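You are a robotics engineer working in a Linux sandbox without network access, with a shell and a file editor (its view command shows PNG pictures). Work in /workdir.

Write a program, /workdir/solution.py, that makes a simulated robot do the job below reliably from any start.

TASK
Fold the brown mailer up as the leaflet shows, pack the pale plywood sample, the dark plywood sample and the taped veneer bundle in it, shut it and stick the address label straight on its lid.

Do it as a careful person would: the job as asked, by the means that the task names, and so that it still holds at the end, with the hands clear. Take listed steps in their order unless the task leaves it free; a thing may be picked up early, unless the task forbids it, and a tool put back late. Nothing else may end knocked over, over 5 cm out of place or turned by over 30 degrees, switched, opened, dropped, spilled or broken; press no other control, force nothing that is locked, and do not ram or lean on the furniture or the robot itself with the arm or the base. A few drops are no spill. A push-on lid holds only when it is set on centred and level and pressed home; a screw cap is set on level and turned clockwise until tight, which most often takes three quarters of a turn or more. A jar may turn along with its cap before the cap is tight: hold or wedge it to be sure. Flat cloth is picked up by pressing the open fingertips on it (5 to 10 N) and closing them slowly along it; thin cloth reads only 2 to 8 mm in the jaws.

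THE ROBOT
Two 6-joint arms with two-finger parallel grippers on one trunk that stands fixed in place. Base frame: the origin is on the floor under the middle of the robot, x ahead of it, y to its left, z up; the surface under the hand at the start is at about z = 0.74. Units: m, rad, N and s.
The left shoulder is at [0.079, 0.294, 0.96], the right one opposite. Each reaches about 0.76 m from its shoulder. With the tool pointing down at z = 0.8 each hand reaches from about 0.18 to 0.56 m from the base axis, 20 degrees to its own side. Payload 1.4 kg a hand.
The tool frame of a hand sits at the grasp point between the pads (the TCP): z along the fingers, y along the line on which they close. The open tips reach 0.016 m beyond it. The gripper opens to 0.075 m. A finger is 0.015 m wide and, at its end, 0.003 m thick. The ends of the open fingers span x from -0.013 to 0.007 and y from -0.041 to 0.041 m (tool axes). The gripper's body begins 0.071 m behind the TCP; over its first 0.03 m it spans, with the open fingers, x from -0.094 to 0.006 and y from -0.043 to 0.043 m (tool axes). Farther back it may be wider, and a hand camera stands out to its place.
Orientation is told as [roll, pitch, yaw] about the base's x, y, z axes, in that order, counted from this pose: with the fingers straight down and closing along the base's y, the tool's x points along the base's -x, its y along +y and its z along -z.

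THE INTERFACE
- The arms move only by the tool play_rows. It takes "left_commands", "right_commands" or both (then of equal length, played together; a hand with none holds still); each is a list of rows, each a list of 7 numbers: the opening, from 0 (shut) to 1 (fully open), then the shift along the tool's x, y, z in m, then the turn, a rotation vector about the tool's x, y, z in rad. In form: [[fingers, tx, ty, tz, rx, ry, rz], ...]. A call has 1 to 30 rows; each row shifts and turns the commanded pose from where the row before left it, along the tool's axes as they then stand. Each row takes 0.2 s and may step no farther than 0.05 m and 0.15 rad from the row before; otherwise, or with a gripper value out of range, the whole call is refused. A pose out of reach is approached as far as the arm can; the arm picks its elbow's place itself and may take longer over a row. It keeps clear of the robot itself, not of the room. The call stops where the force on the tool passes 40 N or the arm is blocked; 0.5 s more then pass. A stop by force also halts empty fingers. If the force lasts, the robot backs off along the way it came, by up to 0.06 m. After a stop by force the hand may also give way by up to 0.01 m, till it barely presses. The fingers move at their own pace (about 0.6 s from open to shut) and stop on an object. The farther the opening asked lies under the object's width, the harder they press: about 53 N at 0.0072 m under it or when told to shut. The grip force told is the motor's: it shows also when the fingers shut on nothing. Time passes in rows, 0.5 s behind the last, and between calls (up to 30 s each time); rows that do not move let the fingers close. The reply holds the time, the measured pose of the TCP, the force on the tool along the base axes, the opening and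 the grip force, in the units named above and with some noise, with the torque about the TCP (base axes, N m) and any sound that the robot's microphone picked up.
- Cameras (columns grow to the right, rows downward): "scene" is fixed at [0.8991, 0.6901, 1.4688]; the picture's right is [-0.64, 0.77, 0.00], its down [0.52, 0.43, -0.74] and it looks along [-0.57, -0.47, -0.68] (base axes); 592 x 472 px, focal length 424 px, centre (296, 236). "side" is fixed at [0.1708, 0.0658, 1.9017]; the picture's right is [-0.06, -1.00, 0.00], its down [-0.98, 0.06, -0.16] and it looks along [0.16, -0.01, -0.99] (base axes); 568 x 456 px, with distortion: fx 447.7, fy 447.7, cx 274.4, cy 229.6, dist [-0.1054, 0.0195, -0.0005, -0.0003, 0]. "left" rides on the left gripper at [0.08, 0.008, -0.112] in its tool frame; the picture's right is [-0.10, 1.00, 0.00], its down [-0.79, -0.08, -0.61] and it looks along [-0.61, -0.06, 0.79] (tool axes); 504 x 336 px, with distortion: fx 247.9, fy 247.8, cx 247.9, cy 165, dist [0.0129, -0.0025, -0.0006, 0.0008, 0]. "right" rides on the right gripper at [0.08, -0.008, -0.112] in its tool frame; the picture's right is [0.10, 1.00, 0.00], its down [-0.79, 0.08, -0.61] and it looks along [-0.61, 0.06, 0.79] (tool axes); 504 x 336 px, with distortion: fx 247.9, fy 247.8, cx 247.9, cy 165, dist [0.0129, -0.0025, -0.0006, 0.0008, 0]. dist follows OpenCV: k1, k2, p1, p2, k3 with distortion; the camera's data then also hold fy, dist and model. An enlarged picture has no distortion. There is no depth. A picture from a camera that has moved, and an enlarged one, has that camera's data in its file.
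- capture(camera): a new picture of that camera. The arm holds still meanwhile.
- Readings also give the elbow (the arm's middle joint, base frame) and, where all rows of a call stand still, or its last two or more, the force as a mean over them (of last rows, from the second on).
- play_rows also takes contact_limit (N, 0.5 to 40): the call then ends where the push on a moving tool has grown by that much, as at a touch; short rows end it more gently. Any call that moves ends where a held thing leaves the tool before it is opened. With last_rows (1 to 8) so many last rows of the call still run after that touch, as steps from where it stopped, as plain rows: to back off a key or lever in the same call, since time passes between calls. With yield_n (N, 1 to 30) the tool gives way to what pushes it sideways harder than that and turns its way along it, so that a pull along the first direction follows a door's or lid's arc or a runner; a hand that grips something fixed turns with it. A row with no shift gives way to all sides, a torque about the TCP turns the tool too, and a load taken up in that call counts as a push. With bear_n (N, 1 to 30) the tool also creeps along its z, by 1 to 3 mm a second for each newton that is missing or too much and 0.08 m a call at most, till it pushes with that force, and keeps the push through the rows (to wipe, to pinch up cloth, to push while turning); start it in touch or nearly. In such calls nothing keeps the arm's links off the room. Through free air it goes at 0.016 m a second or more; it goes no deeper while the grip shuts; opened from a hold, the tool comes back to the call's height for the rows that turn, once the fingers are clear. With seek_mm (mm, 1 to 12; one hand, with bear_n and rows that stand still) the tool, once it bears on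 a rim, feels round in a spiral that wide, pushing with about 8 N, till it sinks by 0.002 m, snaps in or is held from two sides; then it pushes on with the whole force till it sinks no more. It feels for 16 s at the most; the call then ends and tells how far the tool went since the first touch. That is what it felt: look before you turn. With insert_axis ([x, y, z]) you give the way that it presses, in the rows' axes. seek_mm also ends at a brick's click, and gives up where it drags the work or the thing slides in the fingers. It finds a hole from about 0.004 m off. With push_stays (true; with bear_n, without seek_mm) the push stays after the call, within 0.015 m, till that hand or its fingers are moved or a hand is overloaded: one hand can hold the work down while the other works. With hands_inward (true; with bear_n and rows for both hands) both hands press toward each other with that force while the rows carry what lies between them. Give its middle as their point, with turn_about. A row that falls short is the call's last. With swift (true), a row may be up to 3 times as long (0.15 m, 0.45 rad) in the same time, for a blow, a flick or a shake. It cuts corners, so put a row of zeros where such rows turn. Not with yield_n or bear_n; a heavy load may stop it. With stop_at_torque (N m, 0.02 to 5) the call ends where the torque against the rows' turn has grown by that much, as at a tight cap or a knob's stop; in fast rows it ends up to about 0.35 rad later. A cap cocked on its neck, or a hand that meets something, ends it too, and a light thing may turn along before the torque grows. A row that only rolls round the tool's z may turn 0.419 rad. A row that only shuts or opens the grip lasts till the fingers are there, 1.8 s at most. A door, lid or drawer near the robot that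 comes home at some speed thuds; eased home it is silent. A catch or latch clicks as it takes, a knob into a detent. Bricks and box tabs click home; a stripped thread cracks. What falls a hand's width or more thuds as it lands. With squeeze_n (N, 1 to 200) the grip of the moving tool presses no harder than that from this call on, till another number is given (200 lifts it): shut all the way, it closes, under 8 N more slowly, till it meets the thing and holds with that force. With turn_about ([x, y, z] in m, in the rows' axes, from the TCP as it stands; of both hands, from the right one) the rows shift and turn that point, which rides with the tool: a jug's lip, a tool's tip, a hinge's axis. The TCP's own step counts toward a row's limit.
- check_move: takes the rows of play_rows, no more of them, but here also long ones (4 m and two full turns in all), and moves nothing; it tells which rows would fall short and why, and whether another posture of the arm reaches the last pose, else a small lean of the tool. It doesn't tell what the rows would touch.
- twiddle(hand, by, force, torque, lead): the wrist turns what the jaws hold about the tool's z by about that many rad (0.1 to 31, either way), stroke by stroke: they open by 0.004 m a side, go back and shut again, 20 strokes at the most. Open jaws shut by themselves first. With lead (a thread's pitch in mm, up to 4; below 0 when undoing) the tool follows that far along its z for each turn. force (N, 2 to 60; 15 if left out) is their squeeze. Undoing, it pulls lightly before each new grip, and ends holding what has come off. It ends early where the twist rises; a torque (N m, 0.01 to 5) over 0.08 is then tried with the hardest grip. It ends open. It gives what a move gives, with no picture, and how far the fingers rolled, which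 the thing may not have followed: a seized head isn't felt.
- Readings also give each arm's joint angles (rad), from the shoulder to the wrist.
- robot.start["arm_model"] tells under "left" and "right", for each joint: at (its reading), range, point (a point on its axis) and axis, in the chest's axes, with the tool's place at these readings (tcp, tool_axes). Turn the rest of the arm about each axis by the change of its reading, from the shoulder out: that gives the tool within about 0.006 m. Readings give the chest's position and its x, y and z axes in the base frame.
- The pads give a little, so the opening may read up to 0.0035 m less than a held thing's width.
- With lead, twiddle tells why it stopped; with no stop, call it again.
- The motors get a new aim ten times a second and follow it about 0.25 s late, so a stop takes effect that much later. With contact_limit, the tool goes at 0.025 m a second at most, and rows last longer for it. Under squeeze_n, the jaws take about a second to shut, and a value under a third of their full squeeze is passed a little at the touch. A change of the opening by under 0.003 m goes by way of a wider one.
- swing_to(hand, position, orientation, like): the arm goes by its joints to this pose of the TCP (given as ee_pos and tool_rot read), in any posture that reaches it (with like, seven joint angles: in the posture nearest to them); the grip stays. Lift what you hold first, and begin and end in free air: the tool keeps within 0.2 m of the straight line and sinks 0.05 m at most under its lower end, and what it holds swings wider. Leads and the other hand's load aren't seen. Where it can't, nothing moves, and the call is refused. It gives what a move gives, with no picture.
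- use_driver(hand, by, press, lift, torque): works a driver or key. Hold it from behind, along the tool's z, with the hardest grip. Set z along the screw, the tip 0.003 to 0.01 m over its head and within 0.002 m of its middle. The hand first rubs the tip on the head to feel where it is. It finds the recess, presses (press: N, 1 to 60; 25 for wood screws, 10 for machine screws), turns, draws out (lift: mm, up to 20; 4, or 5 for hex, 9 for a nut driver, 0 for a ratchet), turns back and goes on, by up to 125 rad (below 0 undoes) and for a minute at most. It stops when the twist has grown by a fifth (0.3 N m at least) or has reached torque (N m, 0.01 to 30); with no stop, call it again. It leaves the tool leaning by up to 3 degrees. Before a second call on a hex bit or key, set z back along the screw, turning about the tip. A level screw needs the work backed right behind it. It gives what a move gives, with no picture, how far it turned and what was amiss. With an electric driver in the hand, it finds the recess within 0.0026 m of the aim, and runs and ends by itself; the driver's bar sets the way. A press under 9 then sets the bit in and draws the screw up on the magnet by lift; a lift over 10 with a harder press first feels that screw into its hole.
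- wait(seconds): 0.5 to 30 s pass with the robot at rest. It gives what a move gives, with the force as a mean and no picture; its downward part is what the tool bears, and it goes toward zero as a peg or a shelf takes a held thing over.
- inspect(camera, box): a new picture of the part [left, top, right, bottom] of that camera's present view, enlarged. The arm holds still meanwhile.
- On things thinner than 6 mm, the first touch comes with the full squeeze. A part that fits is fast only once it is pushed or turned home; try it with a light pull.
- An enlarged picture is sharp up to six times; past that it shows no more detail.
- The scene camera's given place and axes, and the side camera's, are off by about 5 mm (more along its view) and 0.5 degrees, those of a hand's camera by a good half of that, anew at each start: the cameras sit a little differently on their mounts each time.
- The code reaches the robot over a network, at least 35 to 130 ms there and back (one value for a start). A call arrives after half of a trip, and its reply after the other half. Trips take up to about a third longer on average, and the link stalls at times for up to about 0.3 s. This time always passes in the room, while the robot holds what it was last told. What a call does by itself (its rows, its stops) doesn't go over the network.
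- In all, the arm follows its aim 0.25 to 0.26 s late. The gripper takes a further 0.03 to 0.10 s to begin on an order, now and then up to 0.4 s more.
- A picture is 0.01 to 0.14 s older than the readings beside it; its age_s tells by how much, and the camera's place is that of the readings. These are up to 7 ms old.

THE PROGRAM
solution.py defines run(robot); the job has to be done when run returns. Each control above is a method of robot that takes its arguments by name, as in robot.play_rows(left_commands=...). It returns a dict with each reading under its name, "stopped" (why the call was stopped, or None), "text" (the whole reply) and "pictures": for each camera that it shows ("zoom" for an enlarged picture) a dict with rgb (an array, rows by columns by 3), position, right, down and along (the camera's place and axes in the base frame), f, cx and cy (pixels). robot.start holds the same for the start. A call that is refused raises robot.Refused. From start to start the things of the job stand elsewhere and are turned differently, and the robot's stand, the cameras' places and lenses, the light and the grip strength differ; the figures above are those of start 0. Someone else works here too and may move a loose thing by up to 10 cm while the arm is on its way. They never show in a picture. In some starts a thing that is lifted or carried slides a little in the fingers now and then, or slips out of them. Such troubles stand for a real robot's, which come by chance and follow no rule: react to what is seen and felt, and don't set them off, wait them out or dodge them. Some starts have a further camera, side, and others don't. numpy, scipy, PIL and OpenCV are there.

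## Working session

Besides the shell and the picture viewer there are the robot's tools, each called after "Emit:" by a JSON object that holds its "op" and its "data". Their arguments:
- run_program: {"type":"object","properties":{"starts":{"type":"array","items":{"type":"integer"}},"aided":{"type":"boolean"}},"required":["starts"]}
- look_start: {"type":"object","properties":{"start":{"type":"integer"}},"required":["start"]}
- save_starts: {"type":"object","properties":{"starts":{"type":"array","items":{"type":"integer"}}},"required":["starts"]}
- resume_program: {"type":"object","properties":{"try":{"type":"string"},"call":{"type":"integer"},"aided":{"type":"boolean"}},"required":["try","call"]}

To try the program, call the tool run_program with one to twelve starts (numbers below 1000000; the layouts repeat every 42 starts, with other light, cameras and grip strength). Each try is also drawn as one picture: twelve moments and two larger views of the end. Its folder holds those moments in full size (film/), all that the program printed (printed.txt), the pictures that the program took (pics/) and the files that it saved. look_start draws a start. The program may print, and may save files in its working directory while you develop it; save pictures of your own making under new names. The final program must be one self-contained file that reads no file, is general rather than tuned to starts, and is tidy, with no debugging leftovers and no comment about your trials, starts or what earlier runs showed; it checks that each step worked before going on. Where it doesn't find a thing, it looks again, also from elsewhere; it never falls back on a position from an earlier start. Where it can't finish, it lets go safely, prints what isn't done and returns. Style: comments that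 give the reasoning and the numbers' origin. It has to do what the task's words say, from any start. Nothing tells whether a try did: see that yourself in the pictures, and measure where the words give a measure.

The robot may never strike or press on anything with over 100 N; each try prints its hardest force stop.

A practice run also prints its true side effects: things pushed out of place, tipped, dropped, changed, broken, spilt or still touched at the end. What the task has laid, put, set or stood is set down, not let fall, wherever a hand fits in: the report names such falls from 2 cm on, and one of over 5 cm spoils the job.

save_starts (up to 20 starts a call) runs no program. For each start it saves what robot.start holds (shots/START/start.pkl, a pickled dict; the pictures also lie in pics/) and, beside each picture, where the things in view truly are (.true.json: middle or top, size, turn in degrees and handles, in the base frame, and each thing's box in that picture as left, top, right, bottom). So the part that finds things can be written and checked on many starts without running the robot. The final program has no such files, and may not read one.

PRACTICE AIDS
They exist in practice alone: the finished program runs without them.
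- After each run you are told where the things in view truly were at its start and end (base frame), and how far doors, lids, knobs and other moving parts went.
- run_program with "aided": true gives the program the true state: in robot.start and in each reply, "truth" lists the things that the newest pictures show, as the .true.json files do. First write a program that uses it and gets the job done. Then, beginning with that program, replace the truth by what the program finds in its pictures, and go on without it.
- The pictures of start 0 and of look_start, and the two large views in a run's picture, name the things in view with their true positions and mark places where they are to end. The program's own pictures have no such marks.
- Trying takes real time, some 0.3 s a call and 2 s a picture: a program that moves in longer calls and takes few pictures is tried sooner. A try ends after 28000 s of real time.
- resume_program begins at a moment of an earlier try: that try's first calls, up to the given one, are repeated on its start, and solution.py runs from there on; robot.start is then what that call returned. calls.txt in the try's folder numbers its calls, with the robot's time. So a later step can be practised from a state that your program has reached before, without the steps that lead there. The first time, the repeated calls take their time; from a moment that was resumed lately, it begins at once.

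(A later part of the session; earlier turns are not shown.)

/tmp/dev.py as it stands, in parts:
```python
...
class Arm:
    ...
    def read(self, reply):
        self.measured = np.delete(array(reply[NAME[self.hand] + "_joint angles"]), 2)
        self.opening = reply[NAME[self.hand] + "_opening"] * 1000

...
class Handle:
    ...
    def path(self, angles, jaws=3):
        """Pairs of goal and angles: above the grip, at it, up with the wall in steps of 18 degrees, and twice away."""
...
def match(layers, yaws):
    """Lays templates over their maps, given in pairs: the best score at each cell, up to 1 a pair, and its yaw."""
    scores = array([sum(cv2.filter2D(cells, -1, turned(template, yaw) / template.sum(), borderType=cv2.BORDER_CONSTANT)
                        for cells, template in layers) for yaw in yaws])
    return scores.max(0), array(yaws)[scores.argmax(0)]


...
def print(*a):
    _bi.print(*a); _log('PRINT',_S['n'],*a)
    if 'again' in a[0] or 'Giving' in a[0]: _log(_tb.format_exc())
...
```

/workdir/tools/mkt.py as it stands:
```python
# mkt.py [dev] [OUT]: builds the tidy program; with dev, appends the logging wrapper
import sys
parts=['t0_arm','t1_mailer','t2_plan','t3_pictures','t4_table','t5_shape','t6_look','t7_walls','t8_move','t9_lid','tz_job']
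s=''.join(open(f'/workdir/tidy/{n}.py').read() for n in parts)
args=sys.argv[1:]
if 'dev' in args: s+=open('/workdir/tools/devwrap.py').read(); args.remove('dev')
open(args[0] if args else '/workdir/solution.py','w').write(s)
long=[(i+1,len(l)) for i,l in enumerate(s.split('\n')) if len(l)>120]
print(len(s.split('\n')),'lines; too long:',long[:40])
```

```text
truly, parts that move: brown mailer right outer wall turns from 90 (shut) to 0 (open) degrees: 0 at the start, 0 to 90.4 on the way, 89.6 at the end; brown mailer right wall top turns from 90 (shut) to 0 (open) degrees: 0 at the start, -0.1 to 97.9 on the way, 82.8 at the end; brown mailer right back ear turns from 90 (shut) to 0 (open) degrees: 0 at the start, 0 to 143.9 on the way, 89.6 at the end; brown mailer right inner wall turns from 90 (shut) to 0 (open) degrees: 0 at the start, 0 to 106.9 on the way, 96.5 at the end; brown mailer right front ear turns from 90 (shut) to 0 (open) degrees: -0 at the start, -7.6 to 137.2 on the way, 89.5 at the end; brown mailer back wall turns from 90 (shut) to 0 (open) degrees: -0 at the start, -1.6 to 89.9 on the way, 83.8 at the end; brown mailer right lid wing turns from 90 (shut) to 0 (open) degrees: 0 at the start, 0 to 172 on the way, 102.8 at the end; brown mailer front wall turns from 90 (shut) to 0 (open) degrees: 0 at the start, 0 to 143.2 on the way, 87.3 at the end
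Done: the mailer is packed and shut, and its label is straight to 0 degrees.

start 351: the program ran to its end; ended at 1635 s after 868 calls; force stops 0; side effects: none; picture: runs/073_start351/film.png
truly, at the start (base frame, m): brown mailer middle [0.394, 0.01, 0.741], turned 7.0 degrees; pale plywood sample middle [0.293, 0.371, 0.749], turned -122.0 degrees; brown mailer inside top [0.393, 0.014, 0.743], turned 7.0 degrees; dark plywood sample middle [0.447, 0.566, 0.749], turned -81.0 degrees; taped veneer bundle middle [0.345, -0.226, 0.749], turned 78.0 degrees; address label middle [0.501, -0.243, 0.815], turned -60.0 degrees; brown mailer left front ear middle [0.278, -0.095, 0.741], turned to -0.0 degrees (shut 90.0, open 0.0); brown mailer front wall middle [0.404, -0.082, 0.741], turned to 0.0 degrees (shut 90.0, open 0.0); brown mailer left outer wall middle [0.26, -0.005, 0.741], turned to 0.0 degrees (shut 90.0, open 0.0); brown mailer left wall top middle [0.225, -0.009, 0.741], turned to 0.0 degrees (shut 90.0, open 0.0); brown mailer left inner wall middle [0.191, -0.013, 0.741], turned to 0.0 degrees (shut 90.0, open 0.0); brown mailer left back ear middle [0.257, 0.087, 0.741], turned to 0.0 degrees (shut 90.0, open 0.0); brown mailer tuck flap middle [0.363, 0.281, 0.741], turned to -0.0 degrees (shut 90.0, open 0.0); brown mailer lid middle [0.373, 0.194, 0.741], turned to -0.0 degrees (shut 90.0, open 0.0); brown mailer back wall middle [0.383, 0.103, 0.741], turned to -0.0 degrees (shut 90.0, open 0.0); brown mailer left lid wing middle [0.258, 0.181, 0.741], turned to 0.0 degrees (shut 90.0, open 0.0)
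truly, at the end (base frame, m): brown mailer middle [0.408, 0.093, 0.741], turned -102.0 degrees; pale plywood sample middle [0.409, 0.092, 0.77], turned 167.0 degrees; brown mailer inside top [0.412, 0.093, 0.743], turned -102.0 degrees; dark plywood sample middle [0.412, 0.124, 0.752], turned 171.0 degrees; taped veneer bundle middle [0.404, 0.058, 0.752], turned -12.0 degrees; address label middle [0.414, 0.072, 0.804], turned -102.0 degrees; brown mailer left wall top middle [0.429, 0.191, 0.805], turned to 81.9 degrees (shut 90.0, open 0.0); brown mailer left front ear middle [0.395, 0.199, 0.773], turned to 89.5 degrees (shut 90.0, open 0.0); brown mailer left inner wall middle [0.429, 0.188, 0.774], turned to 97.3 degrees (shut 90.0, open 0.0); brown mailer left outer wall middle [0.43, 0.195, 0.773], turned to 89.6 degrees (shut 90.0, open 0.0); brown mailer front wall middle [0.347, 0.107, 0.773], turned to 87.7 degrees (shut 90.0, open 0.0); brown mailer left lid wing middle [0.435, 0.178, 0.779], turned to 99.0 degrees (shut 90.0, open 0.0); brown mailer tuck flap middle [0.355, 0.105, 0.772], turned to 80.3 degrees (shut 90.0, open 0.0); brown mailer lid middle [0.416, 0.092, 0.802], turned to 98.4 degrees (shut 90.0, open 0.0); brown mailer left back ear middle [0.466, 0.183, 0.775], turned to 89.7 degrees (shut 90.0, open 0.0); brown mailer right wall top middle [0.387, -0.005, 0.805], turned to 79.9 degrees (shut 90.0, open 0.0)
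truly, parts that move: brown mailer left front ear turns from 90 (shut) to 0 (open) degrees: -0 at the start, -19.2 to 145 on the way, 89.5 at the end; brown mailer front wall turns from 90 (shut) to 0 (open) degrees: 0 at the start, 0 to 143.2 on the way, 87.7 at the end; brown mailer left outer wall turns from 90 (shut) to 0 (open) degrees: 0 at the start, 0 to 90.4 on the way, 89.6 at the end; brown mailer left wall top turns from 90 (shut) to 0 (open) degrees: 0 at the start, 0 to 98.3 on the way, 81.9 at the end; brown mailer left inner wall turns from 90 (shut) to 0 (open) degrees: 0 at the start, 0 to 99.7 on the way, 97.3 at the end; brown mailer left back ear turns from 90 (shut) to 0 (open) degrees: 0 at the start, 0 to 145.6 on the way, 89.7 at the end; brown mailer tuck flap turns from 90 (shut) to 0 (open) degrees: -0 at the start, -1 to 115.2 on the way, 80.3 at the end; brown mailer lid turns from 90 (shut) to 0 (open) degrees: -0 at the start, -7.6 to 98.5 on the way, 98.4 at the end
Trying again: the ear slips out of the jaws.
Done: the mailer is packed and shut, and its label is straight to 0 degrees.

start 352: the program ran to its end; ended at 1775 s after 936 calls; force stops 0; side effects: none; picture: runs/073_start352/film.png
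truly, at the start (base frame, m): brown mailer middle [0.417, 0.142, 0.741], turned -86.0 degrees; pale plywood sample middle [0.272, 0.41, 0.749], turned 69.0 degrees; brown mailer inside top [0.421, 0.143, 0.743], turned -86.0 degrees; dark plywood sample middle [0.561, 0.489, 0.749], turned 60.0 degrees; taped veneer bundle middle [0.397, -0.286, 0.749], turned -95.0 degrees; address label middle [0.509, -0.187, 0.815], turned -59.0 degrees; brown mailer right front ear middle [0.333, 0.01, 0.741], turned to -0.0 degrees (shut 90.0, open 0.0); brown mailer left front ear middle [0.318, 0.264, 0.741], turned to -0.0 degrees (shut 90.0, open 0.0); brown mailer right inner wall middle [0.43, -0.061, 0.741], turned to 0.0 degrees (shut 90.0, open 0.0); brown mailer right wall top middle [0.428, -0.027, 0.741], turned to 0.0 degrees (shut 90.0, open 0.0); brown mailer left outer wall middle [0.409, 0.277, 0.741], turned to 0.0 degrees (shut 90.0, open 0.0); brown mailer left wall top middle [0.407, 0.312, 0.741], turned to 0.0 degrees (shut 90.0, open 0.0); brown mailer right outer wall middle [0.425, 0.008, 0.741], turned to 0.0 degrees (shut 90.0, open 0.0); brown mailer front wall middle [0.324, 0.137, 0.741], turned to 0.0 degrees (shut 90.0, open 0.0); brown mailer left inner wall middle [0.405, 0.346, 0.741], turned to 0.0 degrees (shut 90.0, open 0.0); brown mailer left back ear middle [0.501, 0.275, 0.741], turned to 0.0 degrees (shut 90.0, open 0.0)
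truly, at the end (base frame, m): brown mailer middle [0.382, 0.168, 0.741], turned -93.0 degrees; pale plywood sample middle [0.38, 0.199, 0.752], turned -4.0 degrees; brown mailer inside top [0.386, 0.168, 0.743], turned -93.0 degrees; dark plywood sample middle [0.379, 0.138, 0.752], turned -4.0 degrees; taped veneer bundle middle [0.39, 0.164, 0.77], turned 175.0 degrees; address label middle [0.384, 0.157, 0.803], turned -91.0 degrees; brown mailer left wall top middle [0.387, 0.269, 0.805], turned to 79.2 degrees (shut 90.0, open 0.0); brown mailer left front ear middle [0.352, 0.27, 0.772], turned to 89.5 degrees (shut 90.0, open 0.0); brown mailer lid middle [0.39, 0.168, 0.802], turned to 98.5 degrees (shut 90.0, open 0.0); brown mailer front wall middle [0.32, 0.171, 0.773], turned to 88.5 degrees (shut 90.0, open 0.0); brown mailer left inner wall middle [0.386, 0.265, 0.775], turned to 100.0 degrees (shut 90.0, open 0.0); brown mailer left lid wing middle [0.395, 0.256, 0.779], turned to 100.4 degrees (shut 90.0, open 0.0); brown mailer tuck flap middle [0.327, 0.171, 0.772], turned to 80.2 degrees (shut 90.0, open 0.0); brown mailer left outer wall middle [0.387, 0.272, 0.773], turned to 89.6 degrees (shut 90.0, open 0.0); brown mailer left back ear middle [0.424, 0.267, 0.775], turned to 89.6 degrees (shut 90.0, open 0.0); brown mailer right wall top middle [0.377, 0.068, 0.805], turned to 79.9 degrees (shut 90.0, open 0.0)
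truly, parts that move: brown mailer right front ear turns from 90 (shut) to 0 (open) degrees: -0 at the start, -12.1 to 145.1 on the way, 89.5 at the end; brown mailer left front ear turns from 90 (shut) to 0 (open) degrees: -0 at the start, -12.1 to 138.3 on the way, 89.5 at the end; brown mailer right inner wall turns from 90 (shut) to 0 (open) degrees: 0 at the start, -0.6 to 107.4 on the way, 99.3 at the end; brown mailer right wall top turns from 90 (shut) to 0 (open) degrees: 0 at the start, -0.7 to 90.9 on the way, 79.9 at the end; brown mailer left outer wall turns from 90 (shut) to 0 (open) degrees: 0 at the start, 0 to 90.4 on the way, 89.6 at the end; brown mailer left wall top turns from 90 (shut) to 0 (open) degrees: 0 at the start, 0 to 87.1 on the way, 79.2 at the end; brown mailer right outer wall turns from 90 (shut) to 0 (open) degrees: 0 at the start, 0 to 90.4 on the way, 89.6 at the end; brown mailer front wall turns from 90 (shut) to 0 (open) degrees: 0 at the start, 0 to 140.7 on the way, 88.5 at the end
Trying again: the ear slips out of the jaws.
Done: the mailer is packed and shut, and its label is straight to 2 degrees.

start 353: the program ran to its end; ended at 1286 s after 691 calls; force stops 0; side effects: none; picture: runs/073_start353/film.png
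truly, at the start (base frame, m): brown mailer middle [0.489, 0.141, 0.741], turned -143.0 degrees; pale plywood sample middle [0.435, 0.449, 0.749], turned -74.0 degrees; brown mailer inside top [0.491, 0.138, 0.743], turned -143.0 degrees; dark plywood sample middle [0.585, 0.423, 0.749], turned -165.0 degrees; taped veneer bundle middle [0.525, -0.383, 0.749], turned 1.0 degrees; address label middle [0.482, -0.224, 0.815], turned -110.0 degrees; brown mailer right front ear middle [0.332, 0.139, 0.741], turned to -0.0 degrees (shut 90.0, open 0.0); brown mailer front wall middle [0.433, 0.216, 0.741], turned to 0.0 degrees (shut 90.0, open 0.0); brown mailer right outer wall middle [0.381, 0.061, 0.741], turned to 0.0 degrees (shut 90.0, open 0.0); brown mailer right wall top middle [0.353, 0.04, 0.741], turned to 0.0 degrees (shut 90.0, open 0.0); brown mailer right inner wall middle [0.325, 0.019, 0.741], turned to 0.0 degrees (shut 90.0, open 0.0); brown mailer left front ear middle [0.536, 0.291, 0.741], turned to -0.0 degrees (shut 90.0, open 0.0); brown mailer right back ear middle [0.442, -0.008, 0.741], turned to 0.0 degrees (shut 90.0, open 0.0); brown mailer left outer wall middle [0.597, 0.222, 0.741], turned to 0.0 degrees (shut 90.0, open 0.0); brown mailer back wall middle [0.545, 0.067, 0.741], turned to -0.0 degrees (shut 90.0, open 0.0); label feeder middle [0.518, -0.237, 0.777], turned -110.0 degrees
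truly, at the end (base frame, m): brown mailer middle [0.354, 0.017, 0.741], turned -129.0 degrees; pale plywood sample middle [0.332, -0.007, 0.752], turned -40.0 degrees; brown mailer inside top [0.357, 0.014, 0.743], turned -129.0 degrees; dark plywood sample middle [0.376, 0.043, 0.752], turned 141.0 degrees; taped veneer bundle middle [0.357, 0.008, 0.77], turned -39.0 degrees; address label middle [0.346, 0.001, 0.803], turned -129.0 degrees; brown mailer right wall top middle [0.291, -0.061, 0.805], turned to 81.2 degrees (shut 90.0, open 0.0); brown mailer left wall top middle [0.418, 0.094, 0.805], turned to 80.1 degrees (shut 90.0, open 0.0); brown mailer right back ear middle [0.32, -0.084, 0.775], turned to 89.8 degrees (shut 90.0, open 0.0); brown mailer left front ear middle [0.391, 0.116, 0.772], turned to 89.5 degrees (shut 90.0, open 0.0); brown mailer right outer wall middle [0.289, -0.063, 0.773], turned to 89.6 degrees (shut 90.0, open 0.0); brown mailer right lid wing middle [0.305, -0.057, 0.779], turned to 99.0 degrees (shut 90.0, open 0.0); brown mailer front wall middle [0.306, 0.056, 0.773], turned to 88.4 degrees (shut 90.0, open 0.0); brown mailer right inner wall middle [0.293, -0.058, 0.775], turned to 98.0 degrees (shut 90.0, open 0.0); brown mailer tuck flap middle [0.312, 0.052, 0.772], turned to 80.3 degrees (shut 90.0, open 0.0); brown mailer left inner wall middle [0.415, 0.091, 0.775], turned to 99.1 degrees (shut 90.0, open 0.0)
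truly, parts that move: brown mailer right front ear turns from 90 (shut) to 0 (open) degrees: -0 at the start, -5.9 to 144.6 on the way, 89.5 at the end; brown mailer front wall turns from 90 (shut) to 0 (open) degrees: 0 at the start, 0 to 137.7 on the way, 88.4 at the end; brown mailer right outer wall turns from 90 (shut) to 0 (open) degrees: 0 at the start, -0.2 to 90.4 on the way, 89.6 at the end; brown mailer right wall top turns from 90 (shut) to 0 (open) degrees: 0 at the start, -0.5 to 89.2 on the way, 81.2 at the end; brown mailer right inner wall turns from 90 (shut) to 0 (open) degrees: 0 at the start, -0.4 to 109.5 on the way, 98 at the end; brown mailer left front ear turns from 90 (shut) to 0 (open) degrees: -0 at the start, -5.9 to 145.1 on the way, 89.5 at the end; brown mailer right back ear turns from 90 (shut) to 0 (open) degrees: 0 at the start, -0.8 to 142.8 on the way, 89.8 at the end; brown mailer left outer wall turns from 90 (shut) to 0 (open) degrees: 0 at the start, -1 to 90.4 on the way, 89.6 at the end
Trying again: a hand fell short of its goal.
Done: the mailer is packed and shut, and its label is straight to 1 degrees.

start 354: the program ran to its end; ended at 1403 s after 778 calls; force stops 0; side effects: none; picture: runs/073_start354/film.png
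truly, at the start (base frame, m): brown mailer middle [0.462, 0.066, 0.741], turned -137.0 degrees; pale plywood sample middle [0.341, 0.29, 0.749], turned 161.0 degrees; brown mailer inside top [0.465, 0.063, 0.743], turned -137.0 degrees; dark plywood sample middle [0.512, 0.419, 0.749], turned 102.0 degrees; taped veneer bundle middle [0.358, -0.394, 0.749], turned 90.0 degrees; address label middle [0.45, -0.347, 0.815], turned -86.0 degrees; brown mailer front wall middle [0.399, 0.134, 0.741], turned to 0.0 degrees (shut 90.0, open 0.0); brown mailer left front ear middle [0.493, 0.22, 0.741], turned to -0.0 degrees (shut 90.0, open 0.0); brown mailer right front ear middle [0.306, 0.046, 0.741], turned to -0.0 degrees (shut 90.0, open 0.0); brown mailer right inner wall middle [0.312, -0.073, 0.741], turned to 0.0 degrees (shut 90.0, open 0.0); brown mailer left outer wall middle [0.561, 0.157, 0.741], turned to 0.0 degrees (shut 90.0, open 0.0); brown mailer right wall top middle [0.338, -0.05, 0.741], turned to 0.0 degrees (shut 90.0, open 0.0); brown mailer right outer wall middle [0.363, -0.026, 0.741], turned to 0.0 degrees (shut 90.0, open 0.0); brown mailer left wall top middle [0.587, 0.181, 0.741], turned to 0.0 degrees (shut 90.0, open 0.0); brown mailer left inner wall middle [0.612, 0.204, 0.741], turned to 0.0 degrees (shut 90.0, open 0.0); brown mailer right back ear middle [0.431, -0.088, 0.741], turned to 0.0 degrees (shut 90.0, open 0.0)
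truly, at the end (base frame, m): brown mailer middle [0.425, 0.0, 0.741], turned -106.0 degrees; pale plywood sample middle [0.436, 0.024, 0.752], turned 165.0 degrees; brown mailer inside top [0.429, -0.001, 0.743], turned -106.0 degrees; dark plywood sample middle [0.42, -0.036, 0.752], turned -15.0 degrees; taped veneer bundle middle [0.43, -0.007, 0.77], turned 164.0 degrees; address label middle [0.426, -0.016, 0.803], turned -106.0 degrees; brown mailer right wall top middle [0.397, -0.096, 0.805], turned to 78.3 degrees (shut 90.0, open 0.0); brown mailer right front ear middle [0.363, -0.086, 0.773], turned to 89.5 degrees (shut 90.0, open 0.0); brown mailer right outer wall middle [0.396, -0.099, 0.773], turned to 89.6 degrees (shut 90.0, open 0.0); brown mailer right inner wall middle [0.398, -0.093, 0.775], turned to 100.9 degrees (shut 90.0, open 0.0); brown mailer right lid wing middle [0.409, -0.086, 0.779], turned to 103.0 degrees (shut 90.0, open 0.0); brown mailer left wall top middle [0.453, 0.096, 0.805], turned to 81.1 degrees (shut 90.0, open 0.0); brown mailer right back ear middle [0.433, -0.107, 0.775], turned to 89.5 degrees (shut 90.0, open 0.0); brown mailer left front ear middle [0.42, 0.106, 0.773], turned to 89.5 degrees (shut 90.0, open 0.0); label feeder middle [0.488, -0.344, 0.777], turned -86.0 degrees; brown mailer left outer wall middle [0.454, 0.099, 0.773], turned to 89.6 degrees (shut 90.0, open 0.0)
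truly, parts that move: brown mailer front wall turns from 90 (shut) to 0 (open) degrees: 0 at the start, 0 to 145.2 on the way, 87.5 at the end; brown mailer left front ear turns from 90 (shut) to 0 (open) degrees: -0 at the start, -24.5 to 145.9 on the way, 89.5 at the end; brown mailer right front ear turns from 90 (shut) to 0 (open) degrees: -0 at the start, -24.5 to 136.8 on the way, 89.5 at the end; brown mailer right inner wall turns from 90 (shut) to 0 (open) degrees: 0 at the start, -0.8 to 111.3 on the way, 100.9 at the end; brown mailer left outer wall turns from 90 (shut) to 0 (open) degrees: 0 at the start, -1.2 to 90.4 on the way, 89.6 at the end; brown mailer right wall top turns from 90 (shut) to 0 (open) degrees: 0 at the start, -0.9 to 88.5 on the way, 78.3 at the end; brown mailer right outer wall turns from 90 (shut) to 0 (open) degrees: 0 at the start, 0 to 90.4 on the way, 89.6 at the end; brown mailer left wall top turns from 90 (shut) to 0 (open) degrees: 0 at the start, -0.2 to 98.3 on the way, 81.1 at the end
Trying again: a hand fell short of its goal.
Done: the mailer is packed and shut, and its label is straight to 1 degrees.

start 355: the program ran to its end; ended at 1462 s after 789 calls; force stops 0; side effects: none; picture: runs/073_start355/film.png
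truly, at the start (base frame, m): brown mailer middle [0.394, 0.101, 0.741], turned -97.0 degrees; pale plywood sample middle [0.274, 0.355, 0.749], turned 22.0 degrees; brown mailer inside top [0.398, 0.1, 0.743], turned -97.0 degrees; dark plywood sample middle [0.553, 0.445, 0.749], turned 86.0 degrees; taped veneer bundle middle [0.285, -0.291, 0.749], turned 17.0 degrees; address label middle [0.512, -0.312, 0.815], turned -116.0 degrees; brown mailer left front ear middle [0.318, 0.238, 0.741], turned to -0.0 degrees (shut 90.0, open 0.0); brown mailer left wall top middle [0.414, 0.269, 0.741], turned to 0.0 degrees (shut 90.0, open 0.0); brown mailer left inner wall middle [0.418, 0.303, 0.741], turned to 0.0 degrees (shut 90.0, open 0.0); brown mailer left outer wall middle [0.41, 0.235, 0.741], turned to 0.0 degrees (shut 90.0, open 0.0); brown mailer right front ear middle [0.288, -0.015, 0.741], turned to -0.0 degrees (shut 90.0, open 0.0); brown mailer right wall top middle [0.374, -0.068, 0.741], turned to 0.0 degrees (shut 90.0, open 0.0); brown mailer right outer wall middle [0.378, -0.034, 0.741], turned to 0.0 degrees (shut 90.0, open 0.0); brown mailer right inner wall middle [0.37, -0.102, 0.741], turned to 0.0 degrees (shut 90.0, open 0.0); brown mailer left back ear middle [0.5, 0.216, 0.741], turned to 0.0 degrees (shut 90.0, open 0.0); brown mailer front wall middle [0.302, 0.111, 0.741], turned to 0.0 degrees (shut 90.0, open 0.0)
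truly, at the end (base frame, m): brown mailer middle [0.431, 0.038, 0.741], turned -78.0 degrees; pale plywood sample middle [0.428, 0.041, 0.77], turned 13.0 degrees; brown mailer inside top [0.435, 0.039, 0.743], turned -78.0 degrees; dark plywood sample middle [0.423, 0.069, 0.752], turned 11.0 degrees; taped veneer bundle middle [0.442, 0.01, 0.752], turned 12.0 degrees; address label middle [0.436, 0.019, 0.803], turned -80.0 degrees; brown mailer left wall top middle [0.411, 0.136, 0.805], turned to 81.2 degrees (shut 90.0, open 0.0); brown mailer left front ear middle [0.376, 0.129, 0.773], turned to 89.5 degrees (shut 90.0, open 0.0); brown mailer left outer wall middle [0.41, 0.139, 0.773], turned to 89.6 degrees (shut 90.0, open 0.0); brown mailer left inner wall middle [0.412, 0.132, 0.775], turned to 98.1 degrees (shut 90.0, open 0.0); brown mailer left lid wing middle [0.421, 0.125, 0.779], turned to 101.0 degrees (shut 90.0, open 0.0); brown mailer left back ear middle [0.447, 0.144, 0.774], turned to 89.5 degrees (shut 90.0, open 0.0); brown mailer right wall top middle [0.451, -0.06, 0.805], turned to 79.5 degrees (shut 90.0, open 0.0); brown mailer right front ear middle [0.417, -0.067, 0.773], turned to 89.5 degrees (shut 90.0, open 0.0); brown mailer lid middle [0.438, 0.04, 0.802], turned to 97.6 degrees (shut 90.0, open 0.0); brown mailer front wall middle [0.369, 0.025, 0.773], turned to 87.4 degrees (shut 90.0, open 0.0)
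truly, parts that move: brown mailer left front ear turns from 90 (shut) to 0 (open) degrees: -0 at the start, -16.3 to 145 on the way, 89.5 at the end; brown mailer left wall top turns from 90 (shut) to 0 (open) degrees: 0 at the start, 0 to 99.2 on the way, 81.2 at the end; brown mailer left inner wall turns from 90 (shut) to 0 (open) degrees: 0 at the start, 0 to 109.2 on the way, 98.1 at the end; brown mailer left outer wall turns from 90 (shut) to 0 (open) degrees: 0 at the start, -1.9 to 90.4 on the way, 89.6 at the end; brown mailer right front ear turns from 90 (shut) to 0 (open) degrees: -0 at the start, -16.3 to 141.1 on the way, 89.5 at the end; brown mailer right wall top turns from 90 (shut) to 0 (open) degrees: 0 at the start, -0.5 to 89.1 on the way, 79.5 at the end; brown mailer right outer wall turns from 90 (shut) to 0 (open) degrees: 0 at the start, 0 to 90.4 on the way, 89.6 at the end; brown mailer right inner wall turns from 90 (shut) to 0 (open) degrees: 0 at the start, -0.4 to 110.8 on the way, 99.8 at the end
Done: the mailer is packed and shut, and its label is straight to 2 degrees.

start 356: the program ran to its end; ended at 1785 s after 984 calls; force stops 0; side effects: none; picture: runs/073_start356/film.png
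truly, at the start (base frame, m): brown mailer middle [0.269, 0.174, 0.741], turned -113.0 degrees; pale plywood sample middle [0.396, 0.525, 0.749], turned 65.0 degrees; brown mailer inside top [0.273, 0.172, 0.743], turned -113.0 degrees; dark plywood sample middle [0.5, 0.34, 0.749], turned -9.0 degrees; taped veneer bundle middle [0.394, -0.124, 0.749], turned -63.0 degrees; address label middle [0.546, -0.133, 0.815], turned -97.0 degrees; brown mailer left inner wall middle [0.348, 0.362, 0.741], turned to 0.0 degrees (shut 90.0, open 0.0); brown mailer left wall top middle [0.335, 0.33, 0.741], turned to 0.0 degrees (shut 90.0, open 0.0); brown mailer left outer wall middle [0.321, 0.298, 0.741], turned to 0.0 degrees (shut 90.0, open 0.0); brown mailer left front ear middle [0.234, 0.327, 0.741], turned to -0.0 degrees (shut 90.0, open 0.0); brown mailer left back ear middle [0.403, 0.256, 0.741], turned to 0.0 degrees (shut 90.0, open 0.0); brown mailer front wall middle [0.184, 0.21, 0.741], turned to 0.0 degrees (shut 90.0, open 0.0); brown mailer left lid wing middle [0.485, 0.209, 0.741], turned to 0.0 degrees (shut 90.0, open 0.0); brown mailer back wall middle [0.355, 0.138, 0.741], turned to -0.0 degrees (shut 90.0, open 0.0); brown mailer lid middle [0.439, 0.102, 0.741], turned to -0.0 degrees (shut 90.0, open 0.0); label feeder middle [0.584, -0.138, 0.777], turned -97.0 degrees
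truly, at the end (base frame, m): brown mailer middle [0.398, 0.09, 0.741], turned -56.0 degrees; pale plywood sample middle [0.383, 0.116, 0.752], turned 31.0 degrees; brown mailer inside top [0.401, 0.092, 0.743], turned -56.0 degrees; dark plywood sample middle [0.395, 0.094, 0.77], turned 41.0 degrees; taped veneer bundle middle [0.417, 0.065, 0.752], turned -149.0 degrees; address label middle [0.417, 0.073, 0.804], turned -59.0 degrees; brown mailer left wall top middle [0.342, 0.173, 0.805], turned to 78.3 degrees (shut 90.0, open 0.0); brown mailer left outer wall middle [0.34, 0.176, 0.773], turned to 89.6 degrees (shut 90.0, open 0.0); brown mailer left inner wall middle [0.344, 0.17, 0.775], turned to 100.9 degrees (shut 90.0, open 0.0); brown mailer left lid wing middle [0.354, 0.165, 0.779], turned to 102.9 degrees (shut 90.0, open 0.0); brown mailer left front ear middle [0.313, 0.153, 0.773], turned to 89.5 degrees (shut 90.0, open 0.0); brown mailer left back ear middle [0.372, 0.193, 0.774], turned to 89.5 degrees (shut 90.0, open 0.0); brown mailer lid middle [0.403, 0.094, 0.802], turned to 96.7 degrees (shut 90.0, open 0.0); brown mailer tuck flap middle [0.351, 0.059, 0.772], turned to 82.3 degrees (shut 90.0, open 0.0); brown mailer front wall middle [0.346, 0.055, 0.773], turned to 88.1 degrees (shut 90.0, open 0.0); brown mailer back wall middle [0.451, 0.126, 0.773], turned to 85.5 degrees (shut 90.0, open 0.0)
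truly, parts that move: brown mailer left inner wall turns from 90 (shut) to 0 (open) degrees: 0 at the start, -0.5 to 108.3 on the way, 100.9 at the end; brown mailer left wall top turns from 90 (shut) to 0 (open) degrees: 0 at the start, -0.6 to 86.6 on the way, 78.3 at the end; brown mailer left outer wall turns from 90 (shut) to 0 (open) degrees: 0 at the start, 0 to 90.4 on the way, 89.6 at the end; brown mailer left front ear turns from 90 (shut) to 0 (open) degrees: -0 at the start, -18.8 to 150.9 on the way, 89.5 at the end; brown mailer left back ear turns from 90 (shut) to 0 (open) degrees: 0 at the start, 0 to 146.8 on the way, 89.5 at the end; brown mailer front wall turns from 90 (shut) to 0 (open) degrees: 0 at the start, 0 to 143.1 on the way, 88.1 at the end; brown mailer left lid wing turns from 90 (shut) to 0 (open) degrees: 0 at the start, 0 to 172 on the way, 102.9 at the end; brown mailer back wall turns from 90 (shut) to 0 (open) degrees: -0 at the start, -0.1 to 91.2 on the way, 85.5 at the end
Done: the mailer is packed and shut, and its label is straight to 3 degrees.

start 357: the program ran to its end; ended at 1148 s after 646 calls; force stops 0; side effects: none; picture: runs/073_start357/film.png
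truly, at the start (base frame, m): brown mailer middle [0.424, 0.069, 0.741], turned -72.0 degrees; pale plywood sample middle [0.517, 0.344, 0.749], turned 96.0 degrees; brown mailer inside top [0.428, 0.07, 0.743], turned -72.0 degrees; dark plywood sample middle [0.635, 0.337, 0.749], turned -38.0 degrees; taped veneer bundle middle [0.514, -0.28, 0.749], turned 65.0 degrees; address label middle [0.656, -0.276, 0.815], turned -59.0 degrees; brown mailer left inner wall middle [0.361, 0.263, 0.741], turned to 0.0 degrees (shut 90.0, open 0.0); brown mailer left wall top middle [0.372, 0.231, 0.741], turned to 0.0 degrees (shut 90.0, open 0.0); brown mailer left outer wall middle [0.382, 0.197, 0.741], turned to 0.0 degrees (shut 90.0, open 0.0); brown mailer left front ear middle [0.298, 0.162, 0.741], turned to -0.0 degrees (shut 90.0, open 0.0); brown mailer left back ear middle [0.472, 0.218, 0.741], turned to 0.0 degrees (shut 90.0, open 0.0); brown mailer right inner wall middle [0.487, -0.125, 0.741], turned to 0.0 degrees (shut 90.0, open 0.0)
truly, at the end (base frame, m): brown mailer middle [0.412, 0.063, 0.741], turned -75.0 degrees; pale plywood sample middle [0.425, 0.035, 0.752], turned 15.0 degrees; brown mailer inside top [0.415, 0.064, 0.743], turned -75.0 degrees; dark plywood sample middle [0.42, 0.067, 0.77], turned 15.0 degrees; taped veneer bundle middle [0.409, 0.089, 0.752], turned 15.0 degrees; address label middle [0.427, 0.043, 0.804], turned -77.0 degrees; brown mailer left wall top middle [0.386, 0.16, 0.805], turned to 78.2 degrees (shut 90.0, open 0.0); brown mailer left front ear middle [0.352, 0.151, 0.773], turned to 89.5 degrees (shut 90.0, open 0.0); brown mailer left outer wall middle [0.385, 0.163, 0.773], turned to 89.6 degrees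 (shut 90.0, open 0.0); brown mailer left inner wall middle [0.387, 0.156, 0.775], turned to 101.0 degrees (shut 90.0, open 0.0); brown mailer left lid wing middle [0.397, 0.15, 0.779], turned to 99.9 degrees (shut 90.0, open 0.0); brown mailer left back ear middle [0.422, 0.169, 0.775], turned to 89.6 degrees (shut 90.0, open 0.0); brown mailer lid middle [0.42, 0.065, 0.802], turned to 98.6 degrees (shut 90.0, open 0.0); brown mailer front wall middle [0.351, 0.047, 0.773], turned to 87.8 degrees (shut 90.0, open 0.0); brown mailer tuck flap middle [0.359, 0.049, 0.772], turned to 80.1 degrees (shut 90.0, open 0.0); brown mailer right wall top middle [0.437, -0.034, 0.805], turned to 79.6 degrees (shut 90.0, open 0.0)
truly, parts that move: brown mailer left inner wall turns from 90 (shut) to 0 (open) degrees: 0 at the start, 0 to 110.4 on the way, 101 at the end; brown mailer left wall top turns from 90 (shut) to 0 (open) degrees: 0 at the start, 0 to 88.6 on the way, 78.2 at the end; brown mailer left outer wall turns from 90 (shut) to 0 (open) degrees: 0 at the start, 0 to 90.4 on the way, 89.6 at the end; brown mailer left front ear turns from 90 (shut) to 0 (open) degrees: -0 at the start, -1.4 to 149.1 on the way, 89.5 at the end; brown mailer left back ear turns from 90 (shut) to 0 (open) degrees: 0 at the start, 0 to 146.2 on the way, 89.6 at the end; brown mailer right inner wall turns from 90 (shut) to 0 (open) degrees: 0 at the start, 0 to 111.8 on the way, 99.6 at the end; brown mailer left lid wing turns from 90 (shut) to 0 (open) degrees: 0 at the start, 0 to 167.3 on the way, 99.9 at the end; brown mailer right front ear turns from 90 (shut) to 0 (open) degrees: -0 at the start, -3.6 to 146.3 on the way, 89.5 at the end
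Done: the mailer is packed and shut, and its label is straight to 2 degrees.

start 358: the program ran to its end; ended at 1323 s after 733 calls; force stops 0; side effects: none; picture: runs/073_start358/film.png
truly, at the start (base frame, m): brown mailer middle [0.444, 0.091, 0.741], turned -112.0 degrees; pale plywood sample middle [0.376, 0.432, 0.749], turned 25.0 degrees; brown mailer inside top [0.447, 0.089, 0.743], turned -112.0 degrees; dark plywood sample middle [0.536, 0.424, 0.749], turned -114.0 degrees; taped veneer bundle middle [0.258, -0.342, 0.749], turned 106.0 degrees; address label middle [0.585, -0.186, 0.815], turned -123.0 degrees; brown mailer right inner wall middle [0.368, -0.099, 0.741], turned to 0.0 degrees (shut 90.0, open 0.0); brown mailer right wall top middle [0.38, -0.067, 0.741], turned to 0.0 degrees (shut 90.0, open 0.0); brown mailer right outer wall middle [0.393, -0.035, 0.741], turned to 0.0 degrees (shut 90.0, open 0.0); brown mailer right front ear middle [0.311, 0.007, 0.741], turned to -0.0 degrees (shut 90.0, open 0.0); brown mailer right back ear middle [0.481, -0.062, 0.741], turned to 0.0 degrees (shut 90.0, open 0.0); brown mailer front wall middle [0.357, 0.125, 0.741], turned to 0.0 degrees (shut 90.0, open 0.0); brown mailer right lid wing middle [0.573, -0.085, 0.741], turned to 0.0 degrees (shut 90.0, open 0.0); brown mailer back wall middle [0.53, 0.056, 0.741], turned to -0.0 degrees (shut 90.0, open 0.0); label feeder middle [0.617, -0.207, 0.777], turned -123.0 degrees; brown mailer left front ear middle [0.406, 0.243, 0.741], turned to -0.0 degrees (shut 90.0, open 0.0)
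truly, at the end (base frame, m): brown mailer middle [0.42, 0.031, 0.741], turned -74.0 degrees; pale plywood sample middle [0.411, 0.065, 0.752], turned 17.0 degrees; brown mailer inside top [0.424, 0.032, 0.743], turned -74.0 degrees; dark plywood sample middle [0.431, 0.007, 0.752], turned -164.0 degrees; taped veneer bundle middle [0.425, 0.032, 0.77], turned -165.0 degrees; address label middle [0.434, 0.013, 0.804], turned -75.0 degrees; brown mailer left wall top middle [0.392, 0.127, 0.805], turned to 84.1 degrees (shut 90.0, open 0.0); brown mailer left front ear middle [0.359, 0.118, 0.773], turned to 89.5 degrees (shut 90.0, open 0.0); brown mailer left outer wall middle [0.391, 0.131, 0.773], turned to 89.6 degrees (shut 90.0, open 0.0); brown mailer left inner wall middle [0.393, 0.124, 0.774], turned to 95.2 degrees (shut 90.0, open 0.0); brown mailer left lid wing middle [0.404, 0.117, 0.779], turned to 102.9 degrees (shut 90.0, open 0.0); brown mailer left back ear middle [0.428, 0.138, 0.774], turned to 89.5 degrees (shut 90.0, open 0.0); brown mailer right wall top middle [0.448, -0.065, 0.805], turned to 81.6 degrees (shut 90.0, open 0.0); brown mailer right front ear middle [0.414, -0.075, 0.773], turned to 89.5 degrees (shut 90.0, open 0.0); brown mailer lid middle [0.428, 0.033, 0.802], turned to 98.2 degrees (shut 90.0, open 0.0); brown mailer front wall middle [0.36, 0.014, 0.773], turned to 87.8 degrees (shut 90.0, open 0.0)
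truly, parts that move: brown mailer right inner wall turns from 90 (shut) to 0 (open) degrees: 0 at the start, 0 to 109.6 on the way, 97.7 at the end; brown mailer right wall top turns from 90 (shut) to 0 (open) degrees: 0 at the start, 0 to 95.3 on the way, 81.6 at the end; brown mailer right outer wall turns from 90 (shut) to 0 (open) degrees: 0 at the start, 0 to 90.4 on the way, 89.6 at the end; brown mailer right front ear turns from 90 (shut) to 0 (open) degrees: -0 at the start, -19.4 to 140.3 on the way, 89.5 at the end; brown mailer right back ear turns from 90 (shut) to 0 (open) degrees: 0 at the start, 0 to 146.5 on the way, 89.5 at the end; brown mailer front wall turns from 90 (shut) to 0 (open) degrees: 0 at the start, 0 to 143.3 on the way, 87.8 at the end; brown mailer right lid wing turns from 90 (shut) to 0 (open) degrees: 0 at the start, 0 to 172 on the way, 103 at the end; brown mailer back wall turns from 90 (shut) to 0 (open) degrees: -0 at the start, -0 to 89.4 on the way, 84 at the end
Done: the mailer is packed and shut, and its label is straight to 1 degrees.

start 359: the program ran to its end; ended at 1217 s after 692 calls; force stops 0; side effects: none; picture: runs/073_start359/film.png
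truly, at the start (base frame, m): brown mailer middle [0.284, 0.049, 0.741], turned -114.0 degrees; pale plywood sample middle [0.318, 0.443, 0.749], turned 36.0 degrees; brown mailer inside top [0.288, 0.047, 0.743], turned -114.0 degrees; dark plywood sample middle [0.554, 0.274, 0.749], turned 118.0 degrees; taped veneer bundle middle [0.416, -0.386, 0.749], turned -14.0 degrees; address label middle [0.549, -0.256, 0.815], turned -78.0 degrees; brown mailer right inner wall middle [0.203, -0.138, 0.741], turned to 0.0 degrees (shut 90.0, open 0.0); brown mailer left inner wall middle [0.366, 0.236, 0.741], turned to 0.0 degrees (shut 90.0, open 0.0); brown mailer right lid wing middle [0.408, -0.131, 0.741], turned to 0.0 degrees (shut 90.0, open 0.0); brown mailer right back ear middle [0.317, -0.105, 0.741], turned to 0.0 degrees (shut 90.0, open 0.0); brown mailer right wall top middle [0.216, -0.107, 0.741], turned to 0.0 degrees (shut 90.0, open 0.0); brown mailer left wall top middle [0.352, 0.204, 0.741], turned to 0.0 degrees (shut 90.0, open 0.0); brown mailer left front ear middle [0.251, 0.202, 0.741], turned to -0.0 degrees (shut 90.0, open 0.0); label feeder middle [0.586, -0.248, 0.777], turned -78.0 degrees; brown mailer right outer wall middle [0.23, -0.075, 0.741], turned to 0.0 degrees (shut 90.0, open 0.0); brown mailer left outer wall middle [0.338, 0.172, 0.741], turned to 0.0 degrees (shut 90.0, open 0.0)
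truly, at the end (base frame, m): brown mailer middle [0.432, 0.086, 0.741], turned -105.0 degrees; pale plywood sample middle [0.432, 0.084, 0.77], turned -15.0 degrees; brown mailer inside top [0.436, 0.085, 0.743], turned -105.0 degrees; dark plywood sample middle [0.443, 0.109, 0.752], turned 165.0 degrees; taped veneer bundle middle [0.423, 0.05, 0.752], turned -14.0 degrees; address label middle [0.428, 0.071, 0.803], turned -104.0 degrees; brown mailer left wall top middle [0.457, 0.183, 0.805], turned to 81.5 degrees (shut 90.0, open 0.0); brown mailer left front ear middle [0.423, 0.192, 0.773], turned to 89.5 degrees (shut 90.0, open 0.0); brown mailer front wall middle [0.371, 0.102, 0.773], turned to 87.9 degrees (shut 90.0, open 0.0); brown mailer tuck flap middle [0.379, 0.1, 0.772], turned to 80.2 degrees (shut 90.0, open 0.0); brown mailer left inner wall middle [0.456, 0.179, 0.775], turned to 97.8 degrees (shut 90.0, open 0.0); brown mailer left outer wall middle [0.458, 0.186, 0.773], turned to 89.6 degrees (shut 90.0, open 0.0); brown mailer left lid wing middle [0.462, 0.168, 0.779], turned to 102.9 degrees (shut 90.0, open 0.0); brown mailer lid middle [0.44, 0.084, 0.802], turned to 98.5 degrees (shut 90.0, open 0.0); brown mailer left back ear middle [0.494, 0.173, 0.775], turned to 89.8 degrees (shut 90.0, open 0.0); brown mailer right wall top middle [0.406, -0.011, 0.805], turned to 77.8 degrees (shut 90.0, open 0.0)
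truly, parts that move: brown mailer right inner wall turns from 90 (shut) to 0 (open) degrees: 0 at the start, -0.8 to 111.1 on the way, 101.4 at the end; brown mailer left inner wall turns from 90 (shut) to 0 (open) degrees: 0 at the start, -0.1 to 108.7 on the way, 97.8 at the end; brown mailer right lid wing turns from 90 (shut) to 0 (open) degrees: 0 at the start, 0 to 162.7 on the way, 97.4 at the end; brown mailer right back ear turns from 90 (shut) to 0 (open) degrees: 0 at the start, -0.8 to 145.7 on the way, 89.5 at the end; brown mailer right wall top turns from 90 (shut) to 0 (open) degrees: 0 at the start, -1 to 87.2 on the way, 77.8 at the end; brown mailer left wall top turns from 90 (shut) to 0 (open) degrees: 0 at the start, -0.1 to 98.3 on the way, 81.5 at the end; brown mailer left front ear turns from 90 (shut) to 0 (open) degrees: -0 at the start, -17.6 to 144.5 on the way, 89.5 at the end; brown mailer right outer wall turns from 90 (shut) to 0 (open) degrees: 0 at the start, -2 to 90.4 on the way, 89.6 at the end
Trying again: a hand fell short of its goal.
Done: the mailer is packed and shut, and its label is straight to 0 degrees.
```

```bash
cd /workdir; python3 tools/mkt.py; ls runs/073_start348/film; python3 - <<'EOF'
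import cv2,numpy as np,glob,os
ims=[]
for s in range(348,360):
    fs=sorted(glob.glob(f'/workdir/runs/073_start{s}/pics/*.png'),key=lambda f:int(os.path.basename(f).split('_')[0]))
    n=4 if any('side' in f for f in fs) else 3
    im=cv2.resize(cv2.imread(fs[-n]),(360,270),interpolation=cv2.INTER_AREA); cv2.putText(im,str(s),(5,20),0,.7,(255,255,255),2); ims.append(im)
cv2.imwrite('/workdir/view/s.png',np.vstack([np.hstack(ims[i:i+4]) for i in (0,4,8)]))
EOF
cat /tmp/eq1.txt | grep -v "clutter differs 0.0 0\|^Done\|^start" | head -60
```

```text
3501 lines; too long: []
00_0s.png
01_39s.png
02_82s.png
03_135s.png
04_206s.png
05_300s.png
06_414s.png
07_586s.png
08_761s.png
09_943s.png
10_1107s.png
11_1259s.png
DIFF roll the sides in dense 432 438 tidy 432 438
DIFF roll the sides in dense 469 470 tidy 469 470
639 641 2 differences
DIFF roll the sides in dense 359 364 tidy 359 364
DIFF roll the sides in dense 396 397 tidy 396 397
570 572 2 differences
Traceback (most recent call last):
  File "/workdir/tools/cmp.py", line 3, in <module>
    d=f'/tmp/m_start{sys.argv[1]}/'; a=pickle.load(open(d+'rows_dense.pkl','rb')); b=pickle.load(open(d+'rows_tidy.pkl','rb'))
                                                   ~~~~^^^^^^^^^^^^^^^^^^^^^^^^^
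FileNotFoundError: [Errno 2] No such file or directory: '/tmp/m_start15/rows_dense.pkl'
Traceback (most recent call last):
  File "/workdir/tools/cmp.py", line 3, in <module>
    d=f'/tmp/m_start{sys.argv[1]}/'; a=pickle.load(open(d+'rows_dense.pkl','rb')); b=pickle.load(open(d+'rows_tidy.pkl','rb'))
                                                   ~~~~^^^^^^^^^^^^^^^^^^^^^^^^^
FileNotFoundError: [Errno 2] No such file or directory: '/tmp/m_start16/rows_dense.pkl'
DIFF roll the sides in dense 303 308 tidy 303 308
DIFF roll the sides in dense 331 332 tidy 331 332
502 504 2 differences
DIFF roll the sides in dense 293 298 tidy 293 298
DIFF roll the sides in dense 321 322 tidy 321 322
491 493 2 differences
DIFF roll the sides in dense 337 342 tidy 337 342
DIFF roll the sides in dense 365 366 tidy 365 366
558 560 2 differences
DIFF roll the sides in dense 450 462 tidy 450 461
DIFF roll the sides in dense 479 480 tidy 478 479
664 665 2 differences
DIFF roll the sides in dense 262 274 tidy 262 273
DIFF roll the sides in dense 291 292 tidy 290 291
466 467 2 differences
DIFF roll the sides in dense 334 339 tidy 334 339
DIFF roll the sides in dense 362 363 tidy 362 363
532 534 2 differences
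DIFF roll the sides in dense 328 333 tidy 328 333
DIFF roll the sides in dense 356 357 tidy 356 357
526 528 2 differences
```

View /workdir/view/s.png

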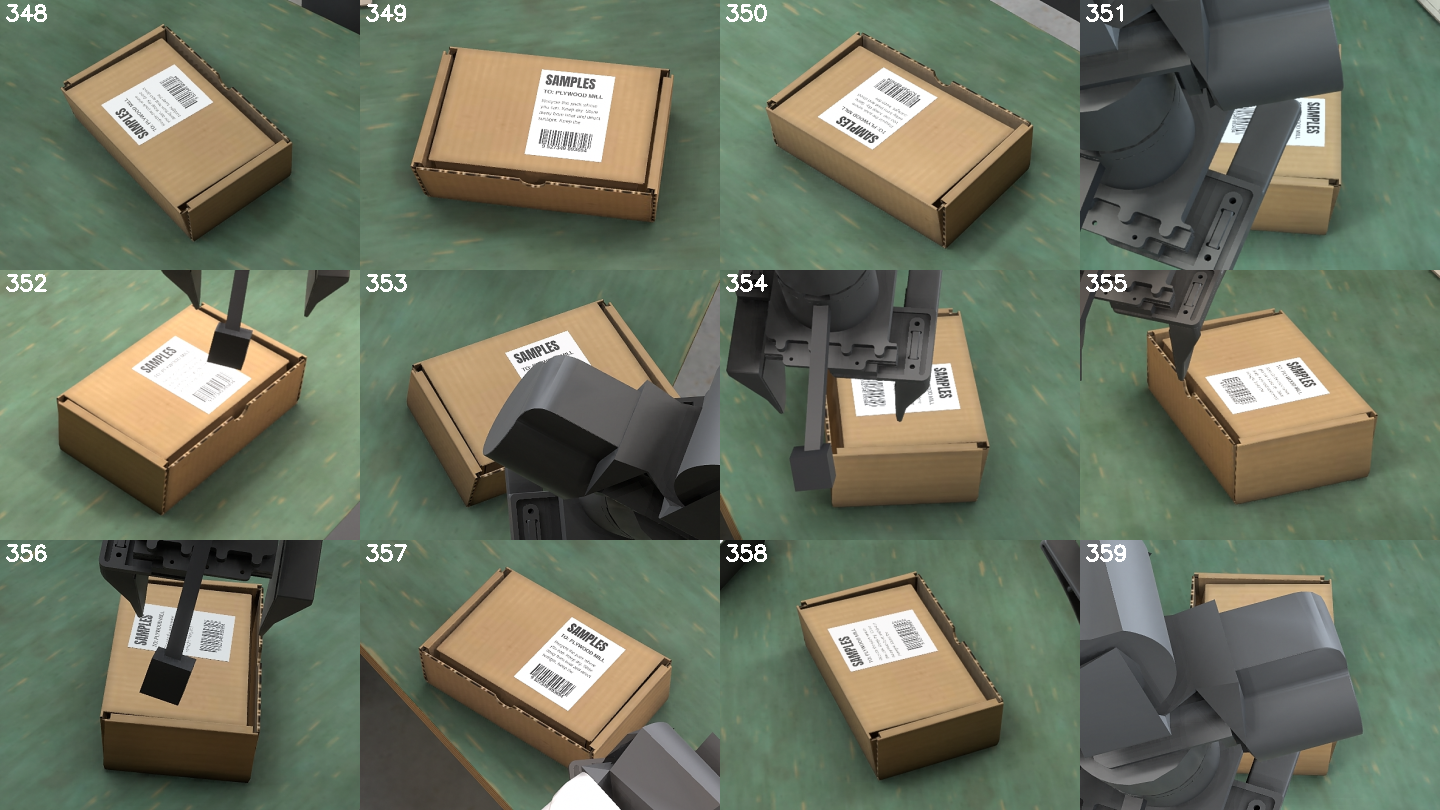

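```bash
cd /workdir; cat > tools/b2.py <<'EOF'
import sys,glob,re
for d in sorted(glob.glob(f'/workdir/runs/{sys.argv[1]}_start*')):
    out=[];L=open(d+'/log.txt').read().split('\n'); last=None
    for l in L:
        if l.startswith('STEP'):
            n=re.match(r"STEP (.*?) \[(.*?)\] (\w+)",l); key=(n[1],n[2].count(','))
            if key==last: out.append('REP:'+n[1].replace('the ',''))
            last=key; step=n[1].replace('the ','')
        elif l.startswith('  slide'): out.append('slide')
        elif l.startswith('PRINT') and 'Done' not in l: out.append(f'[{step}: {l[6:]}]')
        elif l.startswith('  fit') and float(l.split()[2])<.85: out.append('fit'+l.split()[2])
        elif l.startswith('  fetch') and 'False' in l: out.append('FETCHFAIL')
        elif l.startswith('  seek') and ('None' in l or float(l.split()[4])>12): out.append('seek'+l.split()[4])
        elif l.startswith('  calibrate') and l.split(']')[0].count('1,')<7: out.append(l[:50])
        elif l.startswith('  call') and 'None' not in l: out.append('stop:'+l.split(']',1)[1][:22].strip())
        elif l.startswith('  call') and 'thud' in l: out.append('THUD')
        elif l.startswith('  sheet') and float(l.split()[-1])<.6: out.append('sheet'+l.split()[-1])
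        elif l.startswith('END'): out.append(l.split()[-2]+l.split()[-1])
    print(d[-3:],' '.join(out))
EOF
python3 tools/b2.py 073
```

```text
348 slide slide slide cpu83
349 slide slide slide slide slide stop:stopped in row 3 (rig slide stop:stopped in row 2 (rig stop:stopped in row 9 (rig cpu100
350 slide slide slide slide stop:stopped in row 1 (rig stop:stopped (right hand): cpu110
351 slide slide [raise front wall: 205 Trying again: the ear slips out of the jaws.] slide slide slide slide slide stop:stopped in row 2 (rig stop:stopped in row 2 (lef cpu171
352 slide [raise front wall: 150 Trying again: the ear slips out of the jaws.] slide stop:stopped in row 1 (lef slide slide slide slide slide slide stop:stopped in row 3 (rig stop:stopped in row 3 (lef sheet0.51 cpu219
353 slide REP:fold wings stop:stopped in row 1 (rig [stick label on: 633 Trying again: a hand fell short of its goal.] REP:stick label on cpu69
354 slide slide slide seek18.8 seek64.3 REP:fold wings REP:fold wings slide [stick label on: 741 Trying again: a hand fell short of its goal.] stop:stopped in row 16 (ri REP:stick label on cpu98
355 stop:stopped in row 4 (rig slide slide slide seek18.5 seek70.7 slide slide slide REP:pack samples slide stop:stopped in row 1 (lef cpu138
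356 slide stop:stopped in row 4 (lef slide slide slide slide slide slide stop:stopped in row 1 (lef cpu163
357 cpu74
358 slide slide slide slide slide stop:stopped in row 5 (lef cpu84
359 slide slide stop:stopped in row 3 (rig stop:stopped in row 5 (rig [stick label on: 657 Trying again: a hand fell short of its goal.] REP:stick label on cpu84
```

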